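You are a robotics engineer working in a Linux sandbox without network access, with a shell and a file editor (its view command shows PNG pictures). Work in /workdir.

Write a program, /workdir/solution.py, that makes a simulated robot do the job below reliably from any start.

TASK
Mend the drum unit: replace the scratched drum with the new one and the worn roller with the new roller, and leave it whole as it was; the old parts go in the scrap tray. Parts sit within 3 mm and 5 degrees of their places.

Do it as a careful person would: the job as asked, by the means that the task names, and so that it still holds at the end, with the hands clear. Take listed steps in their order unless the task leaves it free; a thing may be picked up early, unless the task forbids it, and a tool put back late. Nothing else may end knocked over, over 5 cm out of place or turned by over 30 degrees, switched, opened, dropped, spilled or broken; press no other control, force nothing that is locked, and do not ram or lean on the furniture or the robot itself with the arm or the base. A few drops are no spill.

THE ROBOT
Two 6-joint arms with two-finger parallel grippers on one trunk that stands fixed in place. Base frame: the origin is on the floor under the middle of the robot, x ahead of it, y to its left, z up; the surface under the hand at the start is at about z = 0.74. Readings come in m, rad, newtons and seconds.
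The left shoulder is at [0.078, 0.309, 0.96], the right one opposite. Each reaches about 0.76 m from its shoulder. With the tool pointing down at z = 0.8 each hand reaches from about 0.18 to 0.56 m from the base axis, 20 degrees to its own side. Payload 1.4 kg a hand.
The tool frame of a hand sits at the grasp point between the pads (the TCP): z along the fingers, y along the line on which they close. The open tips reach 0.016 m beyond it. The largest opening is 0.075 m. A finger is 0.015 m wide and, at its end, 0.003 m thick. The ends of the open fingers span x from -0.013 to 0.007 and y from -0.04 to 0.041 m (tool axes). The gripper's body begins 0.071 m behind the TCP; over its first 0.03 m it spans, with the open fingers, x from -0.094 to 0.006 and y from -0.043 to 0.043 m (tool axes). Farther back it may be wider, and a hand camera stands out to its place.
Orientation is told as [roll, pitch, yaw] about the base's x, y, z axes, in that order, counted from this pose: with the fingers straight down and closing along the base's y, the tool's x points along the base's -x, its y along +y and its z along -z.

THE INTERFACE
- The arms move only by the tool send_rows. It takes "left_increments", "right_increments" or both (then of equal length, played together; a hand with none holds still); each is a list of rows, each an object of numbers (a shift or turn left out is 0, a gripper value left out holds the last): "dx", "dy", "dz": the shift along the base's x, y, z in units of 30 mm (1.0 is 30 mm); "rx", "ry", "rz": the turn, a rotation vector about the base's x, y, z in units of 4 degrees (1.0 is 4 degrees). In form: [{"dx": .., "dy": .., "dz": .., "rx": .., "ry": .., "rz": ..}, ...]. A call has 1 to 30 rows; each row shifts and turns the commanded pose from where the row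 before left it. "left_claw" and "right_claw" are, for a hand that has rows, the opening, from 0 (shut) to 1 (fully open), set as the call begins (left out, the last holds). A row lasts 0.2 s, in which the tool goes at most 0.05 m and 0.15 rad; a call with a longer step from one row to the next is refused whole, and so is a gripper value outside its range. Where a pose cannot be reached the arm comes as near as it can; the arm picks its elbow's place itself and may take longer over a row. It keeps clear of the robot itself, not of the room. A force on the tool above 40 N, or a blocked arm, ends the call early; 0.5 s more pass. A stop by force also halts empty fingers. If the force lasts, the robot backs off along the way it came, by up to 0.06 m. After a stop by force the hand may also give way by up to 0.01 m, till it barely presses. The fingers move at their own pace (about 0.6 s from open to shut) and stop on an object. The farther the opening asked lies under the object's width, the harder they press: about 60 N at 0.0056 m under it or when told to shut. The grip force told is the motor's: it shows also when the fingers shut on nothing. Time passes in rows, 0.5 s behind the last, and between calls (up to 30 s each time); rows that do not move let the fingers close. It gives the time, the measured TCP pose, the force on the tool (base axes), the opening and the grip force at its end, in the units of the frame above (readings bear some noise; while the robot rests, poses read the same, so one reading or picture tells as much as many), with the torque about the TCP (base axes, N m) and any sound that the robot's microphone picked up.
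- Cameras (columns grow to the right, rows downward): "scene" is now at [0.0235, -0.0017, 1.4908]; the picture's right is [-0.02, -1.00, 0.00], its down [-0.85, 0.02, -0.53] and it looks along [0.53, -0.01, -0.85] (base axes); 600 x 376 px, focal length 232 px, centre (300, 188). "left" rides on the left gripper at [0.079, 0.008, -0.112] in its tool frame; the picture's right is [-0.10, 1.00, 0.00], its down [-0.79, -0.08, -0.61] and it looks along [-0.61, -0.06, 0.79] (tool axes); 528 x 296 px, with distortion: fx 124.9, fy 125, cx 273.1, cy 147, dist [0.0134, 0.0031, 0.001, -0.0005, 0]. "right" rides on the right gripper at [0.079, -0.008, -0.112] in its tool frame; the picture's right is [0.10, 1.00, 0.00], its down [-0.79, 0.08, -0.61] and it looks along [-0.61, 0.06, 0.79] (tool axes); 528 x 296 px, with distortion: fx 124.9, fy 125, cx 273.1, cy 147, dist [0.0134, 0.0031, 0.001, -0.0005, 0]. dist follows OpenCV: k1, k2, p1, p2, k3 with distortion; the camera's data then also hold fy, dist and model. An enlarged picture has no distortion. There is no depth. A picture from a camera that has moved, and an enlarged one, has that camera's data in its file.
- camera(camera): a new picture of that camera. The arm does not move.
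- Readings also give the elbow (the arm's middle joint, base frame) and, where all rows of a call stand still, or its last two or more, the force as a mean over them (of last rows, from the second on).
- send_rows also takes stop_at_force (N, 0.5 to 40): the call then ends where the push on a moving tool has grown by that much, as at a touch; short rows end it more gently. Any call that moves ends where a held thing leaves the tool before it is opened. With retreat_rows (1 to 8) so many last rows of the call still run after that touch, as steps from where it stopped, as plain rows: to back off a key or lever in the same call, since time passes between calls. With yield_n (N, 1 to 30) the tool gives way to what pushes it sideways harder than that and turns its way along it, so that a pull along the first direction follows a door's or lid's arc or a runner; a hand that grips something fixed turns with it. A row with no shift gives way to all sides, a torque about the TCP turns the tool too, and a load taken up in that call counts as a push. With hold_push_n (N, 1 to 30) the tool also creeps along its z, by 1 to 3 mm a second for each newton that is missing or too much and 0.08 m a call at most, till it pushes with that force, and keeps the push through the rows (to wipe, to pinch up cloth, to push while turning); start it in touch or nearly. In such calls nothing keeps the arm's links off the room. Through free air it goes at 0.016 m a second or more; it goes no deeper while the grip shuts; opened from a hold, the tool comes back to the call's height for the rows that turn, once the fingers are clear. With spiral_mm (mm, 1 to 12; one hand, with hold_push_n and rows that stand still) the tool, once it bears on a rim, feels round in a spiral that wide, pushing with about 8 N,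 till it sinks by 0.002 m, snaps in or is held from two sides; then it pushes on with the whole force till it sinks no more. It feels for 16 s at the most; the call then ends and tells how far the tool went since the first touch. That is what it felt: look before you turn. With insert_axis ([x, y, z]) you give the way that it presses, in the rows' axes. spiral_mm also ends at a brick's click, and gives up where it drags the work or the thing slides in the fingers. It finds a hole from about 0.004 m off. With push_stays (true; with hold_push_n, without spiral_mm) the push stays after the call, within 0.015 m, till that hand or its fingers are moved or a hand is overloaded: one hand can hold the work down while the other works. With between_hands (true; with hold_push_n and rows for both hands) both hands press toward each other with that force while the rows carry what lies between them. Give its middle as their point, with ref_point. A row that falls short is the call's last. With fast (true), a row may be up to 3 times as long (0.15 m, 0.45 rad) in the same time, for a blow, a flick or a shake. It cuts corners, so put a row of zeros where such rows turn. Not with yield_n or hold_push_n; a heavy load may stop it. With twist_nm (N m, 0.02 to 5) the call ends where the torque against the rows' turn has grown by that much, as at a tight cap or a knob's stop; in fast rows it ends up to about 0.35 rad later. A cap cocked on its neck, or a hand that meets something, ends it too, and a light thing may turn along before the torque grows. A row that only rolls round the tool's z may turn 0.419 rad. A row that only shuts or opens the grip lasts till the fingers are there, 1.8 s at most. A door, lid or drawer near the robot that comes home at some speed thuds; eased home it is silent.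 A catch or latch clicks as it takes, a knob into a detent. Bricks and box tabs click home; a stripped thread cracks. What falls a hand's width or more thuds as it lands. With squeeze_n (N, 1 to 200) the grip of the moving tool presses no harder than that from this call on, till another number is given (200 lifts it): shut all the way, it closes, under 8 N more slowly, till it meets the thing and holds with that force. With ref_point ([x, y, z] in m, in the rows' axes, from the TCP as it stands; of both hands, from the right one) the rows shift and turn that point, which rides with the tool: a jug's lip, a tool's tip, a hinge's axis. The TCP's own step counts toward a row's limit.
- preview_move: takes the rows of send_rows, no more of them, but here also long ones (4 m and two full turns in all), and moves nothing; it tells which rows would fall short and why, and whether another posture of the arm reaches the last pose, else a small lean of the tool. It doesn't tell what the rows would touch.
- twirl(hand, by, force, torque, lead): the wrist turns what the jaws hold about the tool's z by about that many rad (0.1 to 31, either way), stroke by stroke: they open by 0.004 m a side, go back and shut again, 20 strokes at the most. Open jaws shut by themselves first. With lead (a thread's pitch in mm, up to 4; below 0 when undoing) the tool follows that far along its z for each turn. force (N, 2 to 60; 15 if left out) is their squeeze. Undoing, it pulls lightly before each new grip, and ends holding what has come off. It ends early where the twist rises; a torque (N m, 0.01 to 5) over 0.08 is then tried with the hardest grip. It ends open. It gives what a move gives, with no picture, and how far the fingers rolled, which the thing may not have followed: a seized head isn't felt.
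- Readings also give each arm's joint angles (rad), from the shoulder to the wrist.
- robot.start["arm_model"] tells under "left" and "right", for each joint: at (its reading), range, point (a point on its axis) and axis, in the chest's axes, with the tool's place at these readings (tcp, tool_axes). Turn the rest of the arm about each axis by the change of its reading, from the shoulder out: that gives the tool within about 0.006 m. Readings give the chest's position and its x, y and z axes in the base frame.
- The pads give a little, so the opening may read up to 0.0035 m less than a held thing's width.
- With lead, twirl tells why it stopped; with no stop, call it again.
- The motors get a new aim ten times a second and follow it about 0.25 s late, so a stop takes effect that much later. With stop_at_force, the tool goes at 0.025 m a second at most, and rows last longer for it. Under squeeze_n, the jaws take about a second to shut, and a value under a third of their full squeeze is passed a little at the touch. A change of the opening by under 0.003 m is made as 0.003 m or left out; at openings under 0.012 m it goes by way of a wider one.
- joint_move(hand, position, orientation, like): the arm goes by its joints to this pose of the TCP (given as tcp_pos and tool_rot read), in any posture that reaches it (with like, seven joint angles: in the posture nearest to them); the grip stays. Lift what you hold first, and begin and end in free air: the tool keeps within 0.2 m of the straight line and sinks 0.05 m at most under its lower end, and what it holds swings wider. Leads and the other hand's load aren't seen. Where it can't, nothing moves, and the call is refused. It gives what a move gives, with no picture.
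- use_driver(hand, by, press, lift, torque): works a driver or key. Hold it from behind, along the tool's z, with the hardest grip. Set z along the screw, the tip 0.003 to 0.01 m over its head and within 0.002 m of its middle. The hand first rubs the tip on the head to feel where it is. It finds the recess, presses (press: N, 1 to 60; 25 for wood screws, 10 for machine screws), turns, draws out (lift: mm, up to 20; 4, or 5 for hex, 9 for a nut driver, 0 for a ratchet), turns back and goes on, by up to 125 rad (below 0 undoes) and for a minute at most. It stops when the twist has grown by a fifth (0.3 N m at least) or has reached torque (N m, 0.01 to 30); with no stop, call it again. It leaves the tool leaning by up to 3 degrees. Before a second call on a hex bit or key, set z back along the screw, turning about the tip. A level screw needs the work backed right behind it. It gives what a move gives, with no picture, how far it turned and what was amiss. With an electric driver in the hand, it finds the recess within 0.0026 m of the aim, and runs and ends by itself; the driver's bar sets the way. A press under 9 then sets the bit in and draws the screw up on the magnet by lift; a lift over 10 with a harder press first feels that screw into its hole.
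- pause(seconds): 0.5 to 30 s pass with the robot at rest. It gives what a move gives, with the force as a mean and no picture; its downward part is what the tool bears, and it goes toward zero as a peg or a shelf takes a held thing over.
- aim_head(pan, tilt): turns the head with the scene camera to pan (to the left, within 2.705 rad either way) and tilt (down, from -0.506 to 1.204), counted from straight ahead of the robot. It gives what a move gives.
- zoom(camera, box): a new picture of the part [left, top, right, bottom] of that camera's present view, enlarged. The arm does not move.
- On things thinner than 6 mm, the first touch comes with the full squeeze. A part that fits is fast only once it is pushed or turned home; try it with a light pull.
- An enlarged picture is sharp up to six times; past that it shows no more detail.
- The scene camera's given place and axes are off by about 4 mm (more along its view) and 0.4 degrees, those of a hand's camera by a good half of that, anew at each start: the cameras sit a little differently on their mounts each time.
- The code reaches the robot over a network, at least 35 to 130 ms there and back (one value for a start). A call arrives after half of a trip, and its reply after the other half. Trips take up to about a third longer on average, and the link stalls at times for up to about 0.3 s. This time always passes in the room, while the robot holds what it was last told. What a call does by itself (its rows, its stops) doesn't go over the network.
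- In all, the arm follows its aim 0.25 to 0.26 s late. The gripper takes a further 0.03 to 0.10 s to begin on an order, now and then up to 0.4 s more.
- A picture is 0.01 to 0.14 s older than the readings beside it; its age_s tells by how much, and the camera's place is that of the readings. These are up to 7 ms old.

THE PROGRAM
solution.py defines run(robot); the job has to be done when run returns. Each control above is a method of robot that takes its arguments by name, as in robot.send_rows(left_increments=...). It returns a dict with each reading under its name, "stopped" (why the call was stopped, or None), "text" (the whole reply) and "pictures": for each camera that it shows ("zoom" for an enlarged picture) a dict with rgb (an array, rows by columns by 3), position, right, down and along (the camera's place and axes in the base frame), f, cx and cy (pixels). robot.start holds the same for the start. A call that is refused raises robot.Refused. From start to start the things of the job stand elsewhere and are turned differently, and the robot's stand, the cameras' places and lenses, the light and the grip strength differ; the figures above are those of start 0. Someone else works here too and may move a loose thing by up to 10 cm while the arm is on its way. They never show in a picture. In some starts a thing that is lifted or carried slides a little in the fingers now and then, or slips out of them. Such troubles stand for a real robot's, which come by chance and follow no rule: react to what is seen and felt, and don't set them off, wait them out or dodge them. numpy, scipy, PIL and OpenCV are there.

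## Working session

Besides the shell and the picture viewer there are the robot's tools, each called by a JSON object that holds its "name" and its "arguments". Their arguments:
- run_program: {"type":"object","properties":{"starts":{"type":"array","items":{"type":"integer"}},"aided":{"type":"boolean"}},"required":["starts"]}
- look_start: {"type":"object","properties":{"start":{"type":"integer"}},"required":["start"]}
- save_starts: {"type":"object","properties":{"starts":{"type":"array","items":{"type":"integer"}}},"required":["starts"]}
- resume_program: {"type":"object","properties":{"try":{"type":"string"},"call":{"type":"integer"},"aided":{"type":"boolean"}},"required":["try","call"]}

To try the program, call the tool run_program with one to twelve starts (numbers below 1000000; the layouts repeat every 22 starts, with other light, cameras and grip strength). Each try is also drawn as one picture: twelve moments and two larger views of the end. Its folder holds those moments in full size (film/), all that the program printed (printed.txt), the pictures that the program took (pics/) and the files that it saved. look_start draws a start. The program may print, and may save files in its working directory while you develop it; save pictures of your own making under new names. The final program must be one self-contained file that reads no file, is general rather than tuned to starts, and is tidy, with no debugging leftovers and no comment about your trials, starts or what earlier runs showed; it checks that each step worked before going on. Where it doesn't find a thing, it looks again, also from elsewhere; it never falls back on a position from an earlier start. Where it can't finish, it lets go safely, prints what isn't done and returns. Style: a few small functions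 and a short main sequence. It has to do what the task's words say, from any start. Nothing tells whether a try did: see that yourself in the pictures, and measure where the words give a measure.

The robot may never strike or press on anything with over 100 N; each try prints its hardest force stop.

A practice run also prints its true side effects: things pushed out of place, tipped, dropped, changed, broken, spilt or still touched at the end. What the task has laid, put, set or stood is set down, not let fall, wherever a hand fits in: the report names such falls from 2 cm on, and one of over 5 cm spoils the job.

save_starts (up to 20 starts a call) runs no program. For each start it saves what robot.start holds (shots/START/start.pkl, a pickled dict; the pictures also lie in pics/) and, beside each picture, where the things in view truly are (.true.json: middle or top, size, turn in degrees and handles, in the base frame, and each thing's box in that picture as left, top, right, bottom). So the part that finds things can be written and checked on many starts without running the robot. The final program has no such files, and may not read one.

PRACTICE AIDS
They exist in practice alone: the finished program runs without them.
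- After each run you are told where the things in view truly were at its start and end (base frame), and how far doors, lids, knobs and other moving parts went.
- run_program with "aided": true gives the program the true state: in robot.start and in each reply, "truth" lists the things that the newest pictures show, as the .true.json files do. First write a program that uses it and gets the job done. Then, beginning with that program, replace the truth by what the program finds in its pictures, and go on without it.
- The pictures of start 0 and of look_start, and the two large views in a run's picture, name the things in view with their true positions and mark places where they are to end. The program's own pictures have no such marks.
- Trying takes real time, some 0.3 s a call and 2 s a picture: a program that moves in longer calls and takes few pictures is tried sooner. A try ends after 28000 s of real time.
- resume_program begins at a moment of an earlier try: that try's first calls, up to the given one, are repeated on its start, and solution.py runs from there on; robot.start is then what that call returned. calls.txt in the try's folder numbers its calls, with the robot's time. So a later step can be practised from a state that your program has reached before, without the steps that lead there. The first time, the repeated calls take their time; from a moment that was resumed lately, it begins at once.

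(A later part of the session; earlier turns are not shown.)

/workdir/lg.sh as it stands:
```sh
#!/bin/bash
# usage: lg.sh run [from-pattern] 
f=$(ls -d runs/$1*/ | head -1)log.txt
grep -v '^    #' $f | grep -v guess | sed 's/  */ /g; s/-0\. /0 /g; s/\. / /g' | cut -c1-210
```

{"name": "run_program", "arguments": {"starts": [8,9,10,11,12,13,14,15], "aided": true}}

```text
start 8: the program ran to its end; ended at 865 s after 664 calls; force stops 1, the hardest at 44 N; side effects: none; picture: runs/029_start8/film.png
truly, at the start (base frame, m): drum housing middle [0.494, -0.075, 0.77], turned -60.0 degrees; new roller middle [0.601, 0.134, 0.758], turned -6.0 degrees; new drum middle [0.606, 0.178, 0.764], turned -6.0 degrees; drum guard middle [0.49, -0.077, 0.796], turned -60.0 degrees; bearing clip middle [0.413, 0.026, 0.802], turned -60.0 degrees; bearing clip middle [0.543, -0.195, 0.802], turned -60.0 degrees; scratched drum middle [0.478, -0.084, 0.784], turned -60.0 degrees; scrap top [0.655, -0.313, 0.744], turned -90.0 degrees; memory card middle [0.535, 0.312, 0.761], turned -90.0 degrees; memory card middle [0.57, 0.312, 0.761], turned -90.0 degrees; memory carton middle [0.375, 0.14, 0.748], turned -98.0 degrees; push pin middle [0.612, 0.369, 0.766], turned 90.0 degrees; push pin middle [0.612, 0.331, 0.766], turned 90.0 degrees; push pin middle [0.612, 0.293, 0.766], turned 90.0 degrees; main board middle [0.62, 0.54, 0.759], turned -90.0 degrees; push pin middle [0.612, 0.255, 0.766], turned 90.0 degrees
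truly, at the end (base frame, m): drum housing middle [0.496, -0.077, 0.77], turned -60.0 degrees; new roller middle [0.479, -0.087, 0.766], turned -60.0 degrees; new drum middle [0.48, -0.087, 0.784], turned -60.0 degrees; drum guard middle [0.492, -0.08, 0.796], turned -60.0 degrees; bearing clip middle [0.416, 0.024, 0.802], turned -61.0 degrees; bearing clip middle [0.544, -0.198, 0.802], turned 122.0 degrees; scratched drum middle [0.656, -0.341, 0.756], turned 0.0 degrees; worn roller middle [0.657, -0.292, 0.75], turned 0.0 degrees; scrap top [0.656, -0.31, 0.744], turned -90.0 degrees; memory card middle [0.535, 0.312, 0.761], turned -90.0 degrees; memory carton middle [0.375, 0.14, 0.748], turned -98.0 degrees; memory card middle [0.57, 0.312, 0.761], turned -90.0 degrees; push pin middle [0.612, 0.369, 0.766], turned 90.0 degrees; push pin middle [0.612, 0.331, 0.766], turned 90.0 degrees; push pin middle [0.612, 0.293, 0.766], turned 90.0 degrees; push pin middle [0.612, 0.255, 0.766], turned 90.0 degrees
clip: the clip is lost from sight
The drum unit is mended.

start 9: the program ran to its end; ended at 1401 s after 1335 calls; force stops 0; side effects: none; picture: runs/029_start9/film.png
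truly, at the start (base frame, m): drum housing middle [0.403, -0.024, 0.77], turned -78.0 degrees; new roller middle [0.544, 0.189, 0.758], turned 1.0 degrees; new drum middle [0.542, 0.234, 0.764], turned 1.0 degrees; drum guard middle [0.399, -0.025, 0.796], turned -78.0 degrees; bearing clip middle [0.358, 0.097, 0.802], turned -78.0 degrees; bearing clip middle [0.411, -0.153, 0.802], turned -78.0 degrees; scratched drum middle [0.385, -0.028, 0.784], turned -78.0 degrees; scrap top [0.555, -0.263, 0.744], turned -90.0 degrees; memory card middle [0.435, 0.362, 0.761], turned -90.0 degrees; memory card middle [0.47, 0.362, 0.761], turned -90.0 degrees; push pin middle [0.512, 0.419, 0.766], turned 90.0 degrees; push pin middle [0.512, 0.381, 0.766], turned 90.0 degrees; scrap tray middle [0.555, -0.263, 0.756], turned -90.0 degrees; push pin middle [0.512, 0.343, 0.766], turned 90.0 degrees; memory carton middle [0.275, 0.19, 0.748], turned -98.0 degrees; push pin middle [0.512, 0.305, 0.766], turned 90.0 degrees
truly, at the end (base frame, m): drum housing middle [0.402, -0.024, 0.77], turned -78.0 degrees; new roller middle [0.555, -0.282, 0.75], turned 180.0 degrees; new drum middle [0.545, 0.239, 0.764], turned 1.0 degrees; drum guard middle [0.398, -0.025, 0.797], turned -78.0 degrees; bearing clip middle [0.357, 0.097, 0.802], turned -78.0 degrees; bearing clip middle [0.41, -0.153, 0.802], turned -78.0 degrees; scratched drum middle [0.384, -0.028, 0.784], turned -78.0 degrees; worn roller middle [0.384, -0.028, 0.766], turned -78.0 degrees; scrap top [0.555, -0.262, 0.744], turned -90.0 degrees; memory card middle [0.435, 0.362, 0.761], turned -90.0 degrees; memory card middle [0.47, 0.362, 0.761], turned -90.0 degrees; memory carton middle [0.275, 0.19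, 0.748], turned -98.0 degrees; push pin middle [0.512, 0.419, 0.766], turned 90.0 degrees; push pin middle [0.512, 0.381, 0.766], turned 90.0 degrees; push pin middle [0.512, 0.343, 0.766], turned 90.0 degrees; push pin middle [0.512, 0.305, 0.766], turned 90.0 degrees
guard: the guard slipped out
guard: the guard is not to be seen
guard: the guard is not to be seen
guard: no hand can move the guard
guard: no hand can move the guard
guard: the housing is not to be seen
guard: the housing is not to be seen
guard: no hand can move the guard
clip: the housing is not where it was
clip: the housing is lost from sight
scratched drum: the scratched drum is not to be seen
scratched drum: the scratched drum is not to be seen
scratched drum: the scratched drum is not to be seen
scratched drum: the scratched drum is not to be seen
scratched drum: the scratched drum is not to be seen
scratched drum: the scratched drum is not to be seen
scratched drum: the housing is not to be seen
scratched drum: the scratched drum is not to be seen
worn roller: no hand can move the worn roller
worn roller: no hand can move the worn roller
worn roller: no hand can move the worn roller
worn roller: the worn roller is lost from sight
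worn roller: the worn roller is lost from sight
new roller: no hand can move the new roller
new roller: the new roller is not to be seen
new roller: the housing is not to be seen
new roller: the new roller is not to be seen
new roller: the new roller is not to be seen
new roller: the new roller is not to be seen
new roller: the new roller is not to be seen
new roller: no hand can move the new roller
Not done: the guard is not set aside.
Not done: the scratched drum is not in the scrap tray.
Not done: the new roller is not fitted.
Not done: the new drum is not fitted.
Not done: the clip is not fitted.
Not done: the clip is not fitted.
Not done: the guard is not fitted.
Not done: the worn roller is not in the scrap tray.

start 10: the program ran to its end; ended at 190 s after 85 calls; force stops 0; side effects: none; picture: runs/029_start10/film.png
truly, at the start (base frame, m): drum housing middle [0.472, 0.045, 0.77], turned -40.0 degrees; new roller middle [0.546, 0.241, 0.758], turned -5.0 degrees; new drum middle [0.55, 0.286, 0.764], turned -5.0 degrees; drum guard middle [0.469, 0.041, 0.796], turned -40.0 degrees; bearing clip middle [0.362, 0.113, 0.802], turned -40.0 degrees; bearing clip middle [0.557, -0.053, 0.802], turned -40.0 degrees; scratched drum middle [0.46, 0.03, 0.784], turned -40.0 degrees; scrap top [0.536, -0.173, 0.744], turned 79.0 degrees; memory carton middle [0.275, 0.24, 0.748], turned -98.0 degrees; scrap tray middle [0.536, -0.173, 0.756], turned 79.0 degrees; push pin middle [0.512, 0.355, 0.766], turned 90.0 degrees; roller rest middle [0.549, 0.266, 0.752], turned -5.0 degrees; memory card middle [0.435, 0.412, 0.761], turned -90.0 degrees; memory card middle [0.47, 0.412, 0.761], turned -90.0 degrees; push pin middle [0.512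, 0.393, 0.766], turned 90.0 degrees; push pin middle [0.512, 0.431, 0.766], turned 90.0 degrees
truly, at the end (base frame, m): drum housing middle [0.472, 0.045, 0.77], turned -40.0 degrees; new roller middle [0.546, 0.241, 0.758], turned -5.0 degrees; new drum middle [0.55, 0.286, 0.764], turned -5.0 degrees; drum guard middle [0.469, 0.041, 0.796], turned -40.0 degrees; bearing clip middle [0.362, 0.113, 0.802], turned -40.0 degrees; bearing clip middle [0.557, -0.053, 0.802], turned -40.0 degrees; scratched drum middle [0.46, 0.03, 0.784], turned -40.0 degrees; worn roller middle [0.46, 0.03, 0.766], turned -40.0 degrees; scrap top [0.536, -0.173, 0.744], turned 79.0 degrees; memory card middle [0.435, 0.412, 0.761], turned -90.0 degrees; memory carton middle [0.275, 0.24, 0.748], turned -98.0 degrees; memory card middle [0.47, 0.412, 0.761], turned -90.0 degrees; push pin middle [0.512, 0.431, 0.766], turned 90.0 degrees; push pin middle [0.512, 0.393, 0.766], turned 90.0 degrees; push pin middle [0.512, 0.469, 0.766], turned 90.0 degrees; push pin middle [0.512, 0.355, 0.766], turned 90.0 degrees
guard: no hand can move the guard
guard: no hand can move the guard
guard: no hand can move the guard
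guard: no hand can move the guard
guard: no hand can move the guard
guard: no hand can move the guard
guard: no hand can move the guard
guard: no hand can move the guard
Not done: the guard is not set aside.
Not done: the clip is not set aside.
Not done: the clip is not set aside.
Not done: the scratched drum is not in the scrap tray.
Not done: the worn roller is not in the scrap tray.
Not done: the new roller is not fitted.
Not done: the new drum is not fitted.
Not done: the clip is not fitted.
Not done: the clip is not fitted.
Not done: the guard is not fitted.

start 11: the program ran to its end; ended at 1703 s after 1409 calls; force stops 0; side effects: none; picture: runs/029_start11/film.png
truly, at the start (base frame, m): drum housing middle [0.397, 0.139, 0.77], turned -141.0 degrees; new roller middle [0.503, 0.297, 0.758], turned 5.0 degrees; new drum middle [0.499, 0.342, 0.764], turned 5.0 degrees; drum guard middle [0.394, 0.142, 0.796], turned -141.0 degrees; bearing clip middle [0.485, 0.233, 0.802], turned -141.0 degrees; bearing clip middle [0.285, 0.073, 0.802], turned -141.0 degrees; scratched drum middle [0.385, 0.153, 0.784], turned -141.0 degrees; scrap top [0.555, -0.113, 0.744], turned -90.0 degrees; memory carton middle [0.275, 0.34, 0.748], turned -98.0 degrees; roller rest middle [0.501, 0.322, 0.752], turned 5.0 degrees; push pin middle [0.512, 0.455, 0.766], turned 90.0 degrees; memory card middle [0.435, 0.512, 0.761], turned -90.0 degrees; push pin middle [0.512, 0.493, 0.766], turned 90.0 degrees; memory card middle [0.47, 0.512, 0.761], turned -90.0 degrees; push pin middle [0.512, 0.531, 0.766], turned 90.0 degrees; scrap tray middle [0.555, -0.113, 0.756], turned -90.0 degrees
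truly, at the end (base frame, m): drum housing middle [0.42, 0.067, 0.77], turned -136.0 degrees; new roller middle [0.406, 0.081, 0.766], turned 44.0 degrees; new drum middle [0.408, 0.082, 0.784], turned 44.0 degrees; drum guard middle [0.417, 0.07, 0.796], turned -136.0 degrees; bearing clip middle [0.499, 0.17, 0.802], turned -136.0 degrees; bearing clip middle [0.315, -0.008, 0.802], turned -135.0 degrees; scratched drum middle [0.559, -0.135, 0.756], turned 180.0 degrees; worn roller middle [0.555, -0.083, 0.75], turned -180.0 degrees; scrap top [0.556, -0.113, 0.744], turned -90.0 degrees; memory carton middle [0.275, 0.34, 0.748], turned -98.0 degrees; memory card middle [0.435, 0.512, 0.761], turned -90.0 degrees; memory card middle [0.47, 0.512, 0.761], turned -90.0 degrees; push pin middle [0.512, 0.455, 0.766], turned 90.0 degrees; push pin middle [0.512, 0.493, 0.766], turned 90.0 degrees; push pin middle [0.512, 0.531, 0.766], turned 90.0 degrees; roller rest middle [0.5, 0.323, 0.752], turned 4.0 degrees
guard: the grip missed the guard
guard: the grip missed the guard
guard: the grip missed the guard
guard: the grip missed the guard
guard: the grip missed the guard
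guard: the grip missed the guard
guard: the grip missed the guard
clip: the grip missed the clip
clip: the grip missed the clip
clip: the grip missed the clip
clip: the grip missed the clip
clip: the grip missed the clip
clip: the grip missed the clip
worn roller: the worn roller slipped out
Not done: the guard is not set aside.

start 12: the program ran to its end; ended at 667 s after 568 calls; force stops 0; side effects: none; picture: runs/029_start12/film.png
truly, at the start (base frame, m): drum housing middle [0.455, -0.011, 0.77], turned -27.0 degrees; new roller middle [0.513, 0.223, 0.758], turned -19.0 degrees; new drum middle [0.527, 0.266, 0.764], turned -19.0 degrees; drum guard middle [0.453, -0.015, 0.796], turned -27.0 degrees; bearing clip middle [0.332, 0.029, 0.802], turned -27.0 degrees; bearing clip middle [0.561, -0.085, 0.802], turned -27.0 degrees; scratched drum middle [0.447, -0.028, 0.784], turned -27.0 degrees; scrap top [0.555, -0.213, 0.744], turned -90.0 degrees; memory carton middle [0.275, 0.24, 0.748], turned -98.0 degrees; scrap tray middle [0.555, -0.213, 0.756], turned -90.0 degrees; roller rest middle [0.521, 0.247, 0.752], turned -19.0 degrees; push pin middle [0.512, 0.355, 0.766], turned 90.0 degrees; memory card middle [0.435, 0.412, 0.761], turned -90.0 degrees
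truly, at the end (base frame, m): drum housing middle [0.455, -0.01, 0.77], turned -27.0 degrees; new roller middle [0.446, -0.026, 0.766], turned -27.0 degrees; new drum middle [0.447, -0.027, 0.784], turned -27.0 degrees; drum guard middle [0.453, -0.014, 0.796], turned -27.0 degrees; bearing clip middle [0.332, 0.031, 0.802], turned -26.0 degrees; bearing clip middle [0.56, -0.084, 0.802], turned -24.0 degrees; scratched drum middle [0.557, -0.234, 0.756], turned 0.0 degrees; worn roller middle [0.556, -0.182, 0.75], turned 0.0 degrees; scrap top [0.556, -0.213, 0.744], turned -90.0 degrees; memory card middle [0.435, 0.412, 0.761], turned -90.0 degrees; memory carton middle [0.275, 0.24, 0.748], turned -98.0 degrees; memory card middle [0.47, 0.412, 0.761], turned -90.0 degrees; push pin middle [0.512, 0.431, 0.766], turned 90.0 degrees; push pin middle [0.512, 0.393, 0.766], turned 90.0 degrees; push pin middle [0.512, 0.469, 0.766], turned 90.0 degrees; push pin middle [0.512, 0.355, 0.766], turned 90.0 degrees
The drum unit is mended.

start 13: the program ran to its end; ended at 37 s after 41 calls; force stops 0; side effects: none; picture: runs/029_start13/film.png
truly, at the start (base frame, m): drum housing middle [0.415, 0.021, 0.77], turned -117.0 degrees; new roller middle [0.48, 0.238, 0.758], turned 4.0 degrees; new drum middle [0.546, 0.017, 0.752], turned -88.0 degrees; drum guard middle [0.411, 0.023, 0.796], turned -117.0 degrees; bearing clip middle [0.455, 0.144, 0.802], turned -117.0 degrees; bearing clip middle [0.34, -0.084, 0.802], turned -117.0 degrees; scratched drum middle [0.398, 0.03, 0.784], turned -117.0 degrees; scrap top [0.555, -0.213, 0.744], turned -90.0 degrees; memory carton middle [0.275, 0.24, 0.748], turned -98.0 degrees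; roller rest middle [0.478, 0.263, 0.752], turned 4.0 degrees; push pin middle [0.512, 0.355, 0.766], turned 90.0 degrees; memory card middle [0.435, 0.412, 0.761], turned -90.0 degrees; push pin middle [0.512, 0.393, 0.766], turned 90.0 degrees; memory card middle [0.47, 0.412, 0.761], turned -90.0 degrees; push pin middle [0.512, 0.431, 0.766], turned 90.0 degrees; scrap tray middle [0.555, -0.213, 0.756], turned -90.0 degrees
truly, at the end (base frame, m): drum housing middle [0.415, 0.021, 0.77], turned -117.0 degrees; new roller middle [0.48, 0.238, 0.758], turned 4.0 degrees; new drum middle [0.546, 0.017, 0.752], turned -88.0 degrees; drum guard middle [0.411, 0.023, 0.796], turned -117.0 degrees; bearing clip middle [0.455, 0.144, 0.802], turned -117.0 degrees; bearing clip middle [0.34, -0.084, 0.802], turned -117.0 degrees; scratched drum middle [0.398, 0.03, 0.784], turned -117.0 degrees; scrap top [0.555, -0.213, 0.744], turned -90.0 degrees; memory card middle [0.435, 0.412, 0.761], turned -90.0 degrees; memory carton middle [0.275, 0.24, 0.748], turned -98.0 degrees; memory card middle [0.47, 0.412, 0.761], turned -90.0 degrees; push pin middle [0.512, 0.431, 0.766], turned 90.0 degrees; push pin middle [0.512, 0.393, 0.766], turned 90.0 degrees; push pin middle [0.512, 0.469, 0.766], turned 90.0 degrees; push pin middle [0.512, 0.355, 0.766], turned 90.0 degrees; cooler holder middle [0.53, 0.412, 0.749], turned -90.0 degrees
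the new drum is not to be seen
Not done: the guard is not set aside.
Not done: the clip is not set aside.
Not done: the clip is not set aside.
Not done: the scratched drum is not in the scrap tray.
Not done: the worn roller is not in the scrap tray.
Not done: the new roller is not fitted.
Not done: the new drum is not fitted.
Not done: the clip is not fitted.
Not done: the clip is not fitted.
Not done: the guard is not fitted.

start 14: the program ran to its end; ended at 635 s after 511 calls; force stops 0; side effects: none; picture: runs/029_start14/film.png
truly, at the start (base frame, m): drum housing middle [0.459, -0.077, 0.77], turned -118.0 degrees; new roller middle [0.55, 0.105, 0.758], turned 0.0 degrees; new drum middle [0.519, 0.175, 0.757], turned 167.0 degrees; drum guard middle [0.455, -0.075, 0.796], turned -118.0 degrees; bearing clip middle [0.502, 0.045, 0.802], turned -118.0 degrees; bearing clip middle [0.382, -0.182, 0.802], turned -118.0 degrees; scratched drum middle [0.442, -0.069, 0.784], turned -118.0 degrees; scrap top [0.555, -0.313, 0.744], turned -90.0 degrees; memory carton middle [0.275, 0.14, 0.748], turned -98.0 degrees; push pin middle [0.512, 0.255, 0.766], turned 90.0 degrees; memory card middle [0.435, 0.312, 0.761], turned -90.0 degrees; roller rest middle [0.55, 0.13, 0.752], turned 0.0 degrees; memory card middle [0.47, 0.312, 0.761], turned -90.0 degrees; push pin middle [0.512, 0.293, 0.766], turned 90.0 degrees; push pin middle [0.512, 0.331, 0.766], turned 90.0 degrees; cooler holder middle [0.53, 0.312, 0.749], turned -90.0 degrees
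truly, at the end (base frame, m): drum housing middle [0.459, -0.078, 0.77], turned -118.0 degrees; new roller middle [0.442, -0.069, 0.766], turned -118.0 degrees; new drum middle [0.443, -0.068, 0.784], turned 62.0 degrees; drum guard middle [0.301, -0.206, 0.761], turned -88.0 degrees; bearing clip middle [0.357, 0.167, 0.752], turned -119.0 degrees; bearing clip middle [0.558, -0.188, 0.752], turned -117.0 degrees; scratched drum middle [0.556, -0.333, 0.756], turned 180.0 degrees; worn roller middle [0.557, -0.282, 0.75], turned -180.0 degrees; scrap top [0.555, -0.313, 0.744], turned -90.0 degrees; memory card middle [0.435, 0.312, 0.761], turned -90.0 degrees; memory card middle [0.47, 0.312, 0.761], turned -90.0 degrees; push pin middle [0.512, 0.369, 0.766], turned 90.0 degrees; push pin middle [0.512, 0.331, 0.766], turned 90.0 degrees; push pin middle [0.512, 0.293, 0.766], turned 90.0 degrees; memory carton middle [0.275, 0.14, 0.748], turned -98.0 degrees; push pin middle [0.512, 0.255, 0.766], turned 90.0 degrees
clip: the clip is lost from sight
clip: the clip is not to be seen
clip: the clip is not to be seen
clip: the clip is not where it was
clip: the clip is not where it was
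clip: the clip is not where it was
clip: the clip is not where it was
clip: the clip is not where it was
Not done: the clip is not fitted.
Not done: the clip is not fitted.
Not done: the guard is not fitted.
Not done: the scratched drum is not in the scrap tray.
Not done: the worn roller is not in the scrap tray.

start 15: the program ran to its end; ended at 885 s after 852 calls; force stops 0; side effects: none; picture: runs/029_start15/film.png
truly, at the start (base frame, m): drum housing middle [0.497, 0.032, 0.77], turned -75.0 degrees; new roller middle [0.584, 0.252, 0.758], turned 3.0 degrees; new drum middle [0.581, 0.297, 0.764], turned 3.0 degrees; drum guard middle [0.493, 0.031, 0.796], turned -75.0 degrees; bearing clip middle [0.446, 0.151, 0.802], turned -75.0 degrees; bearing clip middle [0.512, -0.096, 0.802], turned -75.0 degrees; scratched drum middle [0.479, 0.028, 0.784], turned -75.0 degrees; scrap top [0.655, -0.213, 0.744], turned -90.0 degrees; memory carton middle [0.375, 0.24, 0.748], turned -98.0 degrees; memory card middle [0.535, 0.412, 0.761], turned -90.0 degrees; memory card middle [0.57, 0.412, 0.761], turned -90.0 degrees; push pin middle [0.612, 0.469, 0.766], turned 90.0 degrees; push pin middle [0.612, 0.431, 0.766], turned 90.0 degrees; push pin middle [0.612, 0.393, 0.766], turned 90.0 degrees; push pin middle [0.612, 0.355, 0.766], turned 90.0 degrees; scrap tray middle [0.655, -0.213, 0.756], turned -90.0 degrees
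truly, at the end (base frame, m): drum housing middle [0.5, 0.034, 0.77], turned -75.0 degrees; new roller middle [0.481, 0.028, 0.766], turned -75.0 degrees; new drum middle [0.482, 0.028, 0.784], turned -75.0 degrees; drum guard middle [0.387, 0.011, 0.757], turned -76.0 degrees; bearing clip middle [0.415, 0.349, 0.752], turned -76.0 degrees; bearing clip middle [0.415, -0.169, 0.752], turned -75.0 degrees; scratched drum middle [0.659, -0.232, 0.756], turned -180.0 degrees; worn roller middle [0.662, -0.184, 0.75], turned 180.0 degrees; scrap top [0.655, -0.213, 0.744], turned -90.0 degrees; memory carton middle [0.375, 0.24, 0.748], turned -98.0 degrees; memory card middle [0.535, 0.412, 0.761], turned -90.0 degrees; memory card middle [0.57, 0.412, 0.761], turned -90.0 degrees; push pin middle [0.612, 0.431, 0.766], turned 90.0 degrees; push pin middle [0.612, 0.393, 0.766], turned 90.0 degrees; push pin middle [0.612, 0.469, 0.766], turned 90.0 degrees; push pin middle [0.612, 0.355, 0.766], turned 90.0 degrees
guard: the guard slipped out
guard: the guard is not to be seen
guard: the guard is not to be seen
guard: the guard is not to be seen
guard: the guard is not to be seen
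guard: the guard is not to be seen
guard: the guard is not to be seen
guard: the guard is not to be seen
clip: the clip slipped out
clip: the clip is not to be seen
clip: the clip is not to be seen
clip: the clip is not to be seen
clip: the clip is not to be seen
clip: the clip is not where it was
clip: the clip is not to be seen
clip: the clip is not to be seen
Not done: the guard is not set aside.
Not done: the clip is not fitted.
Not done: the clip is not fitted.
Not done: the guard is not fitted.
Not done: the scratched drum is not in the scrap tray.
Not done: the worn roller is not in the scrap tray.
```

```bash
cd /workdir && ./lg.sh 029_start9 | head -70; grep -n -B12 -m1 'slipped' runs/029_start9/log.txt | cut -c1-220
```

```text
 search housing #5 [[390.0, -21.0, 99.0], [761.0, -103.0, 87.0], [759.0, -186.0, 99.0], [788.0, -40.0, 60.0]]
 f003 #7 v1 H87 G97 c84 c87 od76 wr40 | H[3.3 5.3 0 0 0 0.1] cam[0 -0.6 -1.1 0.5 0.2 -0.1] | at [407.9 -21.2 740 -78.5] H-true[5.2 2.9 0 -0.5]
 search scrap tray #8 [[570.0, -265.0, 0.0], [409.0, 2.0, 102.0], [320.0, 60.0, 162.0], [389.0, -141.0, 54.0]]
 f005 #10 v1 tray89 | tray[1.1 -0.6 0 0 0 0] | at [558.3 -260.7 740 -0.4]
 search new drum #11 [[567.0, 239.0, 0.0], [717.0, -337.0, 0.0], [508.0, 237.0, 12.0], [593.0, -336.0, 3.0]]
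 f007 #13 v1 nd70 | nd[4.6 2.7 0.1 0 0.1 0.1] | at [552.5 239.2 758.1 1.1] nd-true[10.5 5.2 -5.9 0.1]
 f008 #13 v1 nd93 | nd[-2.1 -1.2 3.7 0 -0.6 -0.2] | at [551.5 238.1 761.7 0.9] nd-true[9.5 4.1 -2.3 -0.1]
 search new roller #14 [[371.0, -12.0, 102.0], [558.0, 195.0, 0.0], [382.0, -66.0, 96.0], [368.0, 31.0, 93.0]]
 f011 #17 v1 nr75 | nr[2.8 1 3.7 0 -0.5 0] | at [552.4 192.7 755.7 0.9] nr-true[8.4 3.7 -2.3 -0.1]
 f012 #19 v1 tip81 tip59 | cam[-3.4 -2.1 0.1 0 0 0] | at [267.6 0.5 855.9 179.7]
 f013 #23 v1 tip79 tip72 | cam[0.4 -3.8 -1.2 0 0 0] | at [270.6 -117 856.8 -179.8]
bring guard #26
 f014 #27 v1 H87 G97 c84 c87 od73 wr29 | H[0 0 0 0 0 0] | at [407.9 -21.2 740 -78.5] H-true[5.2 2.9 0 -0.5]
 f015 #28 v1 G98 | G[0.1 0.1 -0.2 -0.3 0.2 0.1] | at [419.4 -19 808.8 -78.4] G-true[4.7 2.9 -0.4 -0.4]
 misfit [0.2 0.4 0.7] [ 0.1 0.1 -0.2 -0.3 0.2 0.1]
hold_down right #29
 f016 #33 v1 H88 G97 c84 c87 od67 wr14 | H[0 0 0 0 0 0] | at [407.9 -21.2 740 -78.5] H-true[5.2 2.8 0 -0.5]
 f017 #33 v2 H72 G47 c47 c74 od57 wr14 | hand[-3 3 -2.9 1.7 0.3 0.5] H[0 0 0 0 0 0] | at [407.9 -21.2 740 -78.5] H-true[5.2 2.8 0 -0.5]
 f018 #33 v2 H78 G78 c69 c90 od62 wr14 | hand[-0.4 0.1 -1.2 -1.7 1.3 0.2] H[0 0 0 0 0 0] | at [407.9 -21.2 740 -78.5] H-true[5.2 2.8 0 -0.5]
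 f019 #36 v1 H87 G97 c84 c87 od72 wr14 | H[0 0 0 0 0 0] | at [407.9 -21.2 740 -78.5] H-true[5.2 2.8 0 -0.5]
 f020 #37 v3 H87 G99 c84 c96 od69 wr14 | hand[0.3 -1.7 0.7 -0.3 0 0.2] H[0 0 0 0 0 0] | at [407.9 -21.2 740 -78.5] H-true[5.2 2.8 0 -0.5]
take left guard #49
 f021 #53 v1 H85 G95 c84 c87 od72 wr14 | H[-0.2 0 0 0 0 -0.1] | at [407.9 -21 740 -78.5] H-true[5.1 3 0 -0.5]
 f022 #53 v2 H61 G58 c42 c51 od67 wr14 | hand[-1.7 -2.8 -3.3 -0.1 0.7 0.1] H[0 0 0 0 0 0] | at [407.9 -21 740 -78.5] H-true[5.1 3 0 -0.5]
 f023 #53 v2 H87 G98 c92 c92 od76 wr14 | hand[0.8 5.2 -3 2.1 -1.3 -0.1] H[0 0 0 0 0 0] | at [407.9 -21 740 -78.5] H-true[5.1 3 0 -0.5]
 f024 #56 v1 H87 G97 c84 c87 od63 wr29 | H[-0.1 0 0 0 0 0] | at [407.8 -20.9 740 -78.5] H-true[5 3.1 0 -0.5]
 f025 #57 v3 H87 G92 c88 c92 od67 wr29 | hand[0.3 0.1 0 -0.1 -0.4 0] H[0 0 0 0 0 0] | at [407.8 -20.9 740 -78.5] H-true[5 3.1 0 -0.5]
 grip [ 0 -1.9 12.9 0 -15 90 ] 60
set_down left guard #67
PRINT guard: the guard slipped out
 f026 #72 v1 H40 c84 c87 od19 wr2 | H[-0.4 -1.1 0 0 0 0.1] | at [406.6 -20.7 740 -78.4] H-true[4.9 3.3 0 -0.4]
 f027 #72 v1 H40 c84 c87 od17 wr2 | H[-0.4 1.7 0 0 0 0.1] | at [406.6 -20.7 740 -78.4] H-true[4.9 3.3 0 -0.4]
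 f028 #72 v1 H40 c84 c87 od18 wr2 | H[-0.4 1.7 0 0 0 0.1] | at [406.6 -20.7 740 -78.4] H-true[4.9 3.3 0 -0.4]
 search housing #73 [[779.0, 472.0, 21.0], [557.0, 497.0, 0.0], [500.0, 408.0, 66.0], [818.0, -15.0, 27.0]]
 f037 #78 v1 H22 c25 c11 od0 wr0 | H[0.5 0.6 0 0 0 0.2] | at [537.9 522.5 740 2.1] H-true[135.8 546.7 0 -9.9]
 f038 #78 v1 H11 c8 c13 od2 wr0 | H[-0.5 0 0 0 0 0.4] | at [537.6 499.4 740 0.3] H-true[135.6 523.7 0 -11.7]
 f039 #78 v1 H20 c18 c12 od4 wr0 | H[-0.4 1.3 0 0 0 0.5] | at [537.7 500.7 740 0.5] H-true[135.7 525 0 -11.5]
 f040 #79 v1 H14 c31 c0 od9 wr0 | H[0.8 0.5 0 0 0 0] | at [767 474.3 740 -159.1] H-true[365.1 498.1 0 8.9]
 f041 #79 v1 H26 c36 c0 od12 wr0 | H[0.8 -0.2 0 0 0 -0.5] | at [764.2 473.9 740 -159.6] H-true[362.3 497.7 0 8.4]
 f042 #79 v1 H23 c36 c0 od15 wr0 | H[0.4 0.7 0 0 0 0] | at [764.9 473.2 740 -159.1] H-true[363 496.9 0 8.9]
 search housing #82 [[447.0, 472.0, 117.0], [431.0, 15.0, 120.0], [363.0, -101.0, 90.0], [378.0, 118.0, 135.0]]
 f051 #87 v1 H34 c68 c0 od0 wr0 | H[0.3 -2.9 -0.9 0 0 -1.3] | at [418.8 -6.9 739.1 -74.1] H-true[17 17.2 -0.9 3.9]
 f052 #87 v1 H56 c65 c0 od0 wr0 | H[2.7 -1.3 -3.4 0 0 0.1] | at [412.8 -11.1 736.6 -76.7] H-true[11 13 -3.4 1.3]
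 f053 #87 v1 H59 c72 c0 od0 wr0 | H[1.1 -3.1 -0.2 0 0 -1.3] | at [410.7 -10 739.8 -78.1] H-true[8.9 14.1 -0.2 -0.1]
 f054 #90 v1 H10 c7 c8 od1 wr32 | H[0.7 0.3 0 0 0 0.2] | at [411.1 -10.6 739.8 -77.9] H-true[9.3 13.4 -0.2 0.1]
 f055 #90 v1 H26 c13 c87 od16 wr1 | H[-1.6 1.3 0 0 0 0.2] | at [405.8 -20.9 739.8 -77.9] H-true[4 3.2 -0.2 0.1]
 f056 #90 v1 H40 c84 c87 od18 wr3 | H[-1.5 2.3 0 0 0 -0.4] | at [406.7 -20.7 739.8 -78.4] H-true[5 3.3 -0.2 -0.4]
 f057 #91 v1 G0 | G[-0.2 0 0 0 0 -0.1] | at [421.9 -7.4 808.8 -78.2] G-true[8.3 14.4 -1.6 -0.2]
 search guard #92 [[407.0, -28.0, 102.0], [397.0, 27.0, 132.0], [416.0, -94.0, 69.0], [513.0, -277.0, 153.0]]
 f066 #97 v1 G46 | G[0.1 0 0 0 0 0] | at [399.4 -22.1 773.7 101.6] G-true[17 6.1 -36.7 -0.4]
 f067 #97 v1 G44 | G[0.2 0 0 0 0 0] | at [399.3 -22 773.7 101.6] G-true[16.9 6.2 -36.6 -0.4]
 f068 #97 v1 G46 | G[0.1 0 0 0 0 0] | at [399.4 -22.1 773.7 101.6] G-true[17 6.1 -36.7 -0.4]
 f069 #98 v1 G4 | G[0.2 0.2 0 0 0 0] | at [437 -118.3 773.7 80.6] G-true[54.7 -95.9 -36.7 -21.4]
 f070 #98 v1 G3 | G[0.6 0.7 0 0 0 1.2] | at [413.4 -102.8 773.7 93.9] G-true[31.3 -76.7 -36.7 -8.1]
 f071 #98 v1 G4 | G[1.2 1.4 0 0 0 2] | at [412.7 -102.3 773.7 94.7] G-true[30.6 -76 -36.7 -7.3]
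 search guard #101 [[462.0, -431.0, 93.0], [412.0, -100.0, 129.0], [424.0, 46.0, 66.0], [359.0, 26.0, 141.0]]
 f080 #106 v1 G0 | G[0 0.6 -0.2 0 0 0] | at [428.7 18.7 773.5 53.8] G-true[43.5 34.2 -36.9 41.8]
 f081 #106 v1 G0 | G[0 -0.7 0.3 0 0 0.1] | at [390.7 11.8 774 55.9] G-true[5.9 27.8 -36.4 43.9]
 f082 #106 v1 G0 | G[0 0 0 0 0 0] | at [390.1 12.2 773.7 55.8] G-true[5.3 28.2 -36.7 43.8]
 f083 #107 v1 G0 | G[-1.2 1.4 -1 0 0 -1.2] | at [363 77.8 772.7 -53] G-true[-47.7 93.2 -37.6 25]
 f084 #107 v1 G0 | G[-1.2 0 -0.1 0 0 0] | at [377.2 88.9 773.6 -43.8] G-true[-31.8 102.4 -36.7 34.2]
 f085 #107 v1 G0 | G[-1.1 0 0 0 0 0.6] | at [377.3 88.9 773.7 -43.2] G-true[-31.6 102.2 -36.7 34.8]
 f086 #110 v1 G1 | G[4.8 1.2 0 0 0.1 -11.8] | at [323.2 406.2 866.5 -90] G-true[-90.8 431.3 56.2 -12]
 f087 #110 v1 G8 | G[-0.4 -1.4 0 0 0 -0.2] | at [323.4 434.7 866.5 -90.3] G-true[-90.7 459.9 56.2 -12.3]
 f088 #110 v1 G7 | G[-0.4 -1.4 0 0 0 -0.2] | at [323.4 434.8 866.5 -90.4] G-true[-90.7 459.9 56.2 -12.4]
 search guard #113 [[399.0, 6.0, 99.0], [453.0, 488.0, 75.0], [402.0, -54.0, 69.0], [510.0, -274.0, 150.0]]
 f097 #118 v1 G1 | G[0.1 -0.8 0 0 0 0.6] | at [409.9 -24.8 773.7 75.3] G-true[27.4 -3.9 -36.7 -26.7]
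 f098 #118 v1 G0 | G[-0.8 0 -0.4 0 0 -0.4] | at [386.5 -2 773.3 86.3] G-true[4.4 22 -37 -15.7]
 f099 #118 v1 G0 | G[-0.8 0 -0.4 0 0 -0.2] | at [386.5 -2 773.3 86.5] G-true[4.4 22.1 -37 -15.5]
 f100 #119 v1 G5 | G[-0.4 1.1 -1.9 0 0 -1.5] | at [522.3 -235 771.8 -26] G-true[117.3 -224.3 -38.6 -38]
62-    #60 l t 77.6 p [416.  -17.8 823.4] [  2.5 -13.6  15.3] F [ 5.2 -5.5 -0.9] g 72.0 0 
63-    #61 l t 78.5 p [416.5 -18.3 820.7] [  2.1 -13.6  15.4] F [ 1.  -0.2  0.7] g 72.0 0 
64-    #62 l t 79.9 p [416.5 -17.5 820.2] [  2.3 -13.6  15.4] F [ 1.4 -1.5  1.2] g 59.6 18 
65-    #63 l t 82.7 p [417.  -17.5 841.9] [  2.2 -13.7  15.4] F [ 0.7 -0.3 -1.9] g 59.6 18 ['heard: pop']
66-    #64 l t 83.4 p [415.9 -16.8 842.5] [  2.  -13.6  15.4] F [ 2.6 -1.9 -0.5] g 59.2 49 
67-   grip [ -0.   -1.9  12.9   0.  -15.   90. ] 60
68-    #65 r t 84.8 p [ 459.3 -125.9  788.5] [10.5 -1.  13.2] F [-4.2 -2.5  6.6] g 0.0 36 
69-    #66 r t 86.7 p [ 460.1 -126.1  858.1] [10.4 -0.9 13.5] F [-0.3  1.6 -1.5] g 0.0 36 
70-    #67 r t 90.5 p [ 243.  -418.1  982.3] [-2.1  0.   2.2] F [ 2.2 -0.9  1.2] g 0.0 36 
71-set_down left guard #67
72-    #68 l t 92.0 p [417.4 -17.7 877.5] [  2.  -13.7  15.4] F [ 1.1 -1.5 -0.4] g 0.0 39 ['stopped in row 2 (left hand): the held thing left the tool; the commanded pose is now the ']
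73-    #69 l t 96.8 p [313.8 396.9 877.5] [ -0.4 -11.   16.5] F [2.1 0.6 0.7] g 0.0 39 
74:PRINT guard: the guard slipped out
```

View /workdir/runs/029_start9/film.png

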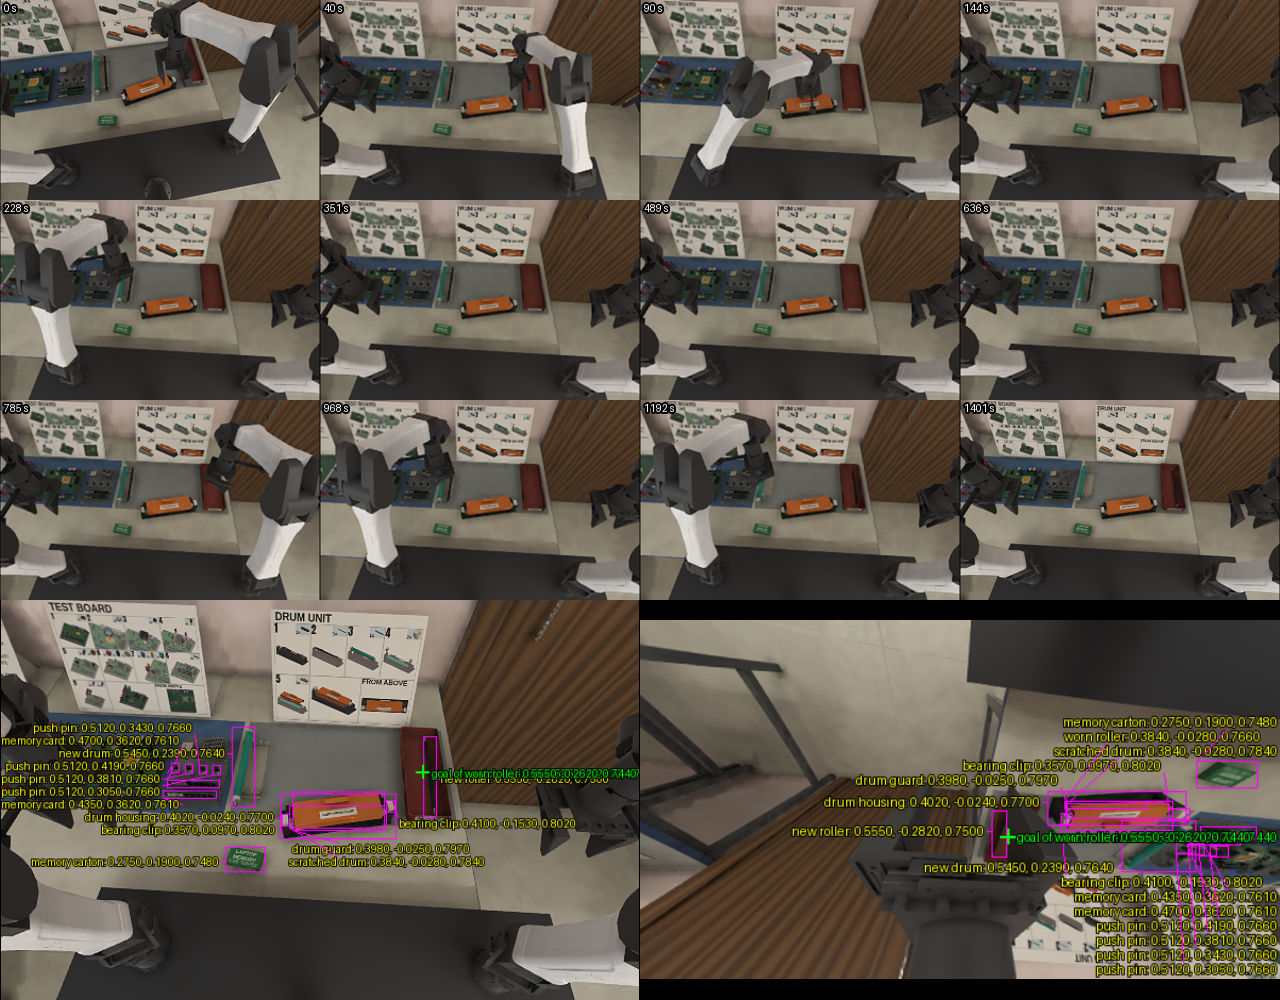

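```bash
cd /workdir && for s in 15 11; do echo == $s; grep -B7 'slipped' runs/029_start$s/log.txt | cut -c1-190; done; grep -B6 'slipped' runs/021_start2/log.txt | cut -c1-190; ./lg.sh 029_start15 | grep -A14 'guard slipped' | cut -c1-170
```

```text
== 15
   grip [ -0.   -4.5  13.1   0.  -25.   90. ] 60
    #72 r t 95.3 p [549.5 -81.5 788.6] [ 28.8 -23.9  10.6] F [3.6 0.1 2.7] g 0.0 43 
    #73 r t 97.1 p [549.5 -82.8 854. ] [ 27.9 -24.   10.9] F [ 0.4 -0.7 -3.4] g 0.0 43 
    #74 r t 100.6 p [ 251.9 -417.   980. ] [2.4 0.6 2.5] F [ 3.3 -1.2  1.4] g 0.0 43 
set_down left guard #74
    #75 l t 101.6 p [505.8  26.1 882.9] [ -3.4 -25.8  18.1] F [-3.   2.  -2.2] g 58.8 59 
    #76 l t 103.9 p [427.9   2.  886.9] [ -3.3 -25.4  17.8] F [ 0.5 -1.3  0.9] g 0.0 46 ['stopped in row 6 (left hand): the held thing left the tool; the commanded pose is now the ']
PRINT guard: the guard slipped out
--
    #621 l t 687.3 p [414.8 354.1 773. ] [  2.2 -10.5 -73.3] F [-1.3 -0.4  1.4] g 36.7 0 
    #622 l t 689.1 p [415.2 354.1 772.6] [  2.4 -10.5 -73.3] F [-1.2  0.   1.9] g 23.5 18 
    #623 l t 691.5 p [415.1 354.3 791.6] [  2.3 -10.5 -73.3] F [ 0.6  0.3 -2.5] g 23.5 18 
    #624 l t 692.2 p [414.7 354.3 791.6] [  2.2 -10.4 -73.7] F [ 0.  -1.  -2.4] g 22.8 56 
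   grip [ -0.9   0.   13.5   0.  -10.    0. ] 24.2
    #625 l t 693.6 p [413.5 353.  864. ] [  2.1 -10.4 -73.4] F [-1.1  0.2 -1.2] g 0.0 40 ['stopped in row 3 (left hand): the held thing left the tool; the commanded pose is now the ']
    #626 l t 696.0 p [445.2 146.2 865.3] [  2.  -11.8 -73. ] F [-3.4  2.3 -1.3] g 0.0 41 
PRINT clip: the clip slipped out
== 11
    #1120 r t 1380.0 p [382.3  47.2 776.9] [  0.5 -17.   42.1] F [-3.4 -3.3  1.1] g 23.8 0 
    #1121 r t 1381.0 p [382.1  47.5 776.2] [  0.8 -17.2  42.1] F [1.2 1.8 0.3] g 10.5 60 
    #1122 r t 1385.3 p [381.7  47.  825.3] [  0.8 -17.   42.1] F [ 0.6  0.1 -1.8] g 10.5 59 
   grip [-41.    0.   12.5   0.  -20.    0. ] 12
set_down right worn roller scrap tray #1122
    #1123 r t 1386.1 p [381.4  46.8 849. ] [  0.8 -16.9  42.1] F [-1.5 -2.1 -2.3] g 10.5 59 
    #1124 r t 1388.1 p [460.9 -16.5 850.5] [  0.1 -16.9  18.7] F [1.8 1.6 0.3] g 0.0 46 ['stopped in row 4 (right hand): the held thing left the tool; the commanded pose is now the']
PRINT worn roller: the worn roller slipped out
  f167 #512 v3 nr72 | nr[-0.8 -0.4 0.9 0 0.2 -0.1] hand[-0.5 1.4 -0.1 0 -0.2 0] | at [557.7 216.1 754.2 8.2] nr-true[9.7 1.1 -3.8 0.2]
    #513 l t 700.8 p [510.6 212.8 768.8] [ 2.  -4.7  8.1] F [-3.9  0.4  0.1] g 24.1 0 ['stops so far: 2, the hardest at 47 N']
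    #514 l t 701.9 p [511.  212.5 769. ] [ 2.1 -4.8  8.1] F [-0.2 -0.4  0.6] g 24.1 0 ['stops so far: 2, the hardest at 47 N']
    #515 l t 702.9 p [509.9 212.8 765.7] [ 2.4 -5.2  8.5] F [-2.5  1.   0.5] g 24.1 0 ['stops so far: 2, the hardest at 47 N']
    #516 l t 703.9 p [510.9 212.3 766. ] [ 2.3 -5.3  8.5] F [ 5.3 -0.6  0.5] g 11.0 54 ['stops so far: 2, the hardest at 47 N']
    #517 l t 705.7 p [509.6 211.6 784.8] [ 2.4 -5.1  8.4] F [ 0.3  1.1 -2.9] g 0.0 42 ['stops so far: 2, the hardest at 47 N', 'stopped in row 7 (left hand): the held thing left the tool; th
PRINT new roller: the new roller slipped out
--
    #538 l t 727.7 p [509.4 214.4 766.7] [ 2.1 -4.9  8.2] F [-0.6  0.7  1.1] g 24.1 0 ['stops so far: 2, the hardest at 47 N']
    #539 l t 728.7 p [508.8 214.2 765.8] [ 2.1 -4.8  8.2] F [-2.5 -0.3  1. ] g 11.0 54 ['stops so far: 2, the hardest at 47 N']
    #540 l t 731.1 p [508.4 213.8 784.2] [ 2.2 -4.5  8.2] F [ 0.5  0.2 -2.3] g 11.0 54 ['stops so far: 2, the hardest at 47 N']
   grip [-38.6   0.   12.    0.  -10.    0. ] 12
    #541 l t 732.9 p [509.8 213.9 851.7] [ 2.1 -4.8  8.2] F [ 0.9 -0.2  0.1] g 0.0 42 ['stops so far: 2, the hardest at 47 N', 'stopped in row 3 (left hand): the held thing left the tool; th
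    #542 l t 736.3 p [273.4  32.1 850.5] [ -1.9  -4.5 -74.1] F [ 3.2 -4.   0.1] g 0.0 42 ['stops so far: 2, the hardest at 47 N']
PRINT new roller: the new roller slipped out
PRINT guard: the guard slipped out
 f029 #79 v1 H80 c83 c85 od84 wr77 | H[-0.4 0.7 0 0 0 0.2] | at [503.4 33 740 -75.1] H-true[5.6 -1 0 -0.1]
 f030 #80 v1 G0 | G[0 0 0 0 0 0] | at [514.5 36 809 -75.1] G-true[112.1 20.9 38.7 0.9]
 search guard #81 [[384.0, 8.0, 102.0], [396.0, 83.0, 63.0], [614.0, -230.0, 153.0], [341.0, 51.0, 153.0]]
 f039 #86 v1 G33 | G[-0.6 -4.4 0 0 0 0] | at [380.8 7.8 773.7 103.4] G-true[9.3 0.5 3.3 -0.6]
 f040 #86 v1 G20 | G[0.1 1.2 0 0 0 0] | at [380.7 8.5 773.7 103.4] G-true[9.2 1.2 3.3 -0.6]
 f041 #86 v1 G29 | G[-0.2 1.2 0 0 0 0] | at [380.7 8.2 773.7 103.4] G-true[9.3 0.9 3.3 -0.6]
 f042 #87 v1 G19 | G[0.8 0.4 0 0 0 -1.3] | at [411.8 16.1 773.7 -76.6] G-true[9.3 1.4 3.4 -0.6]
 f043 #87 v1 G23 | G[-0.9 -0.4 0 0 0 -0.8] | at [414 15.6 773.7 -78.1] G-true[11.4 1.3 3.4 -2.1]
 f044 #87 v1 G11 | G[-1.8 -1.1 0 0 0 -0.1] | at [413.2 16.3 773.7 -77.4] G-true[10.6 1.8 3.4 -1.4]
 search guard #90 [[455.0, -449.0, 90.0], [447.0, -375.0, 99.0], [438.0, -283.0, 84.0], [385.0, 19.0, 126.0]]
 f053 #95 v1 G11 | G[-0.5 0.1 -0.4 0 0 0] | at [428.4 36.9 773.3 -57.9] G-true[27.8 17.5 2.9 18.1]
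 f054 #95 v1 G9 | G[-1.7 -0.7 -0.5 0 0 -0.5] | at [431.7 40.5 773.2 -54.4] G-true[31.7 20.2 2.8 21.6]
 f055 #95 v1 G8 | G[-1.5 -1.1 -1.1 0 0 -0.7] | at [431.5 40 772.6 -54.6] G-true[31.5 19.8 2.2 21.4]
 f056 #96 v1 G4 | G[-0.1 0.9 -1.7 0 0 1.5] | at [409.5 31.5 772 128.2] G-true[35 30.4 1.7 24.2]
```

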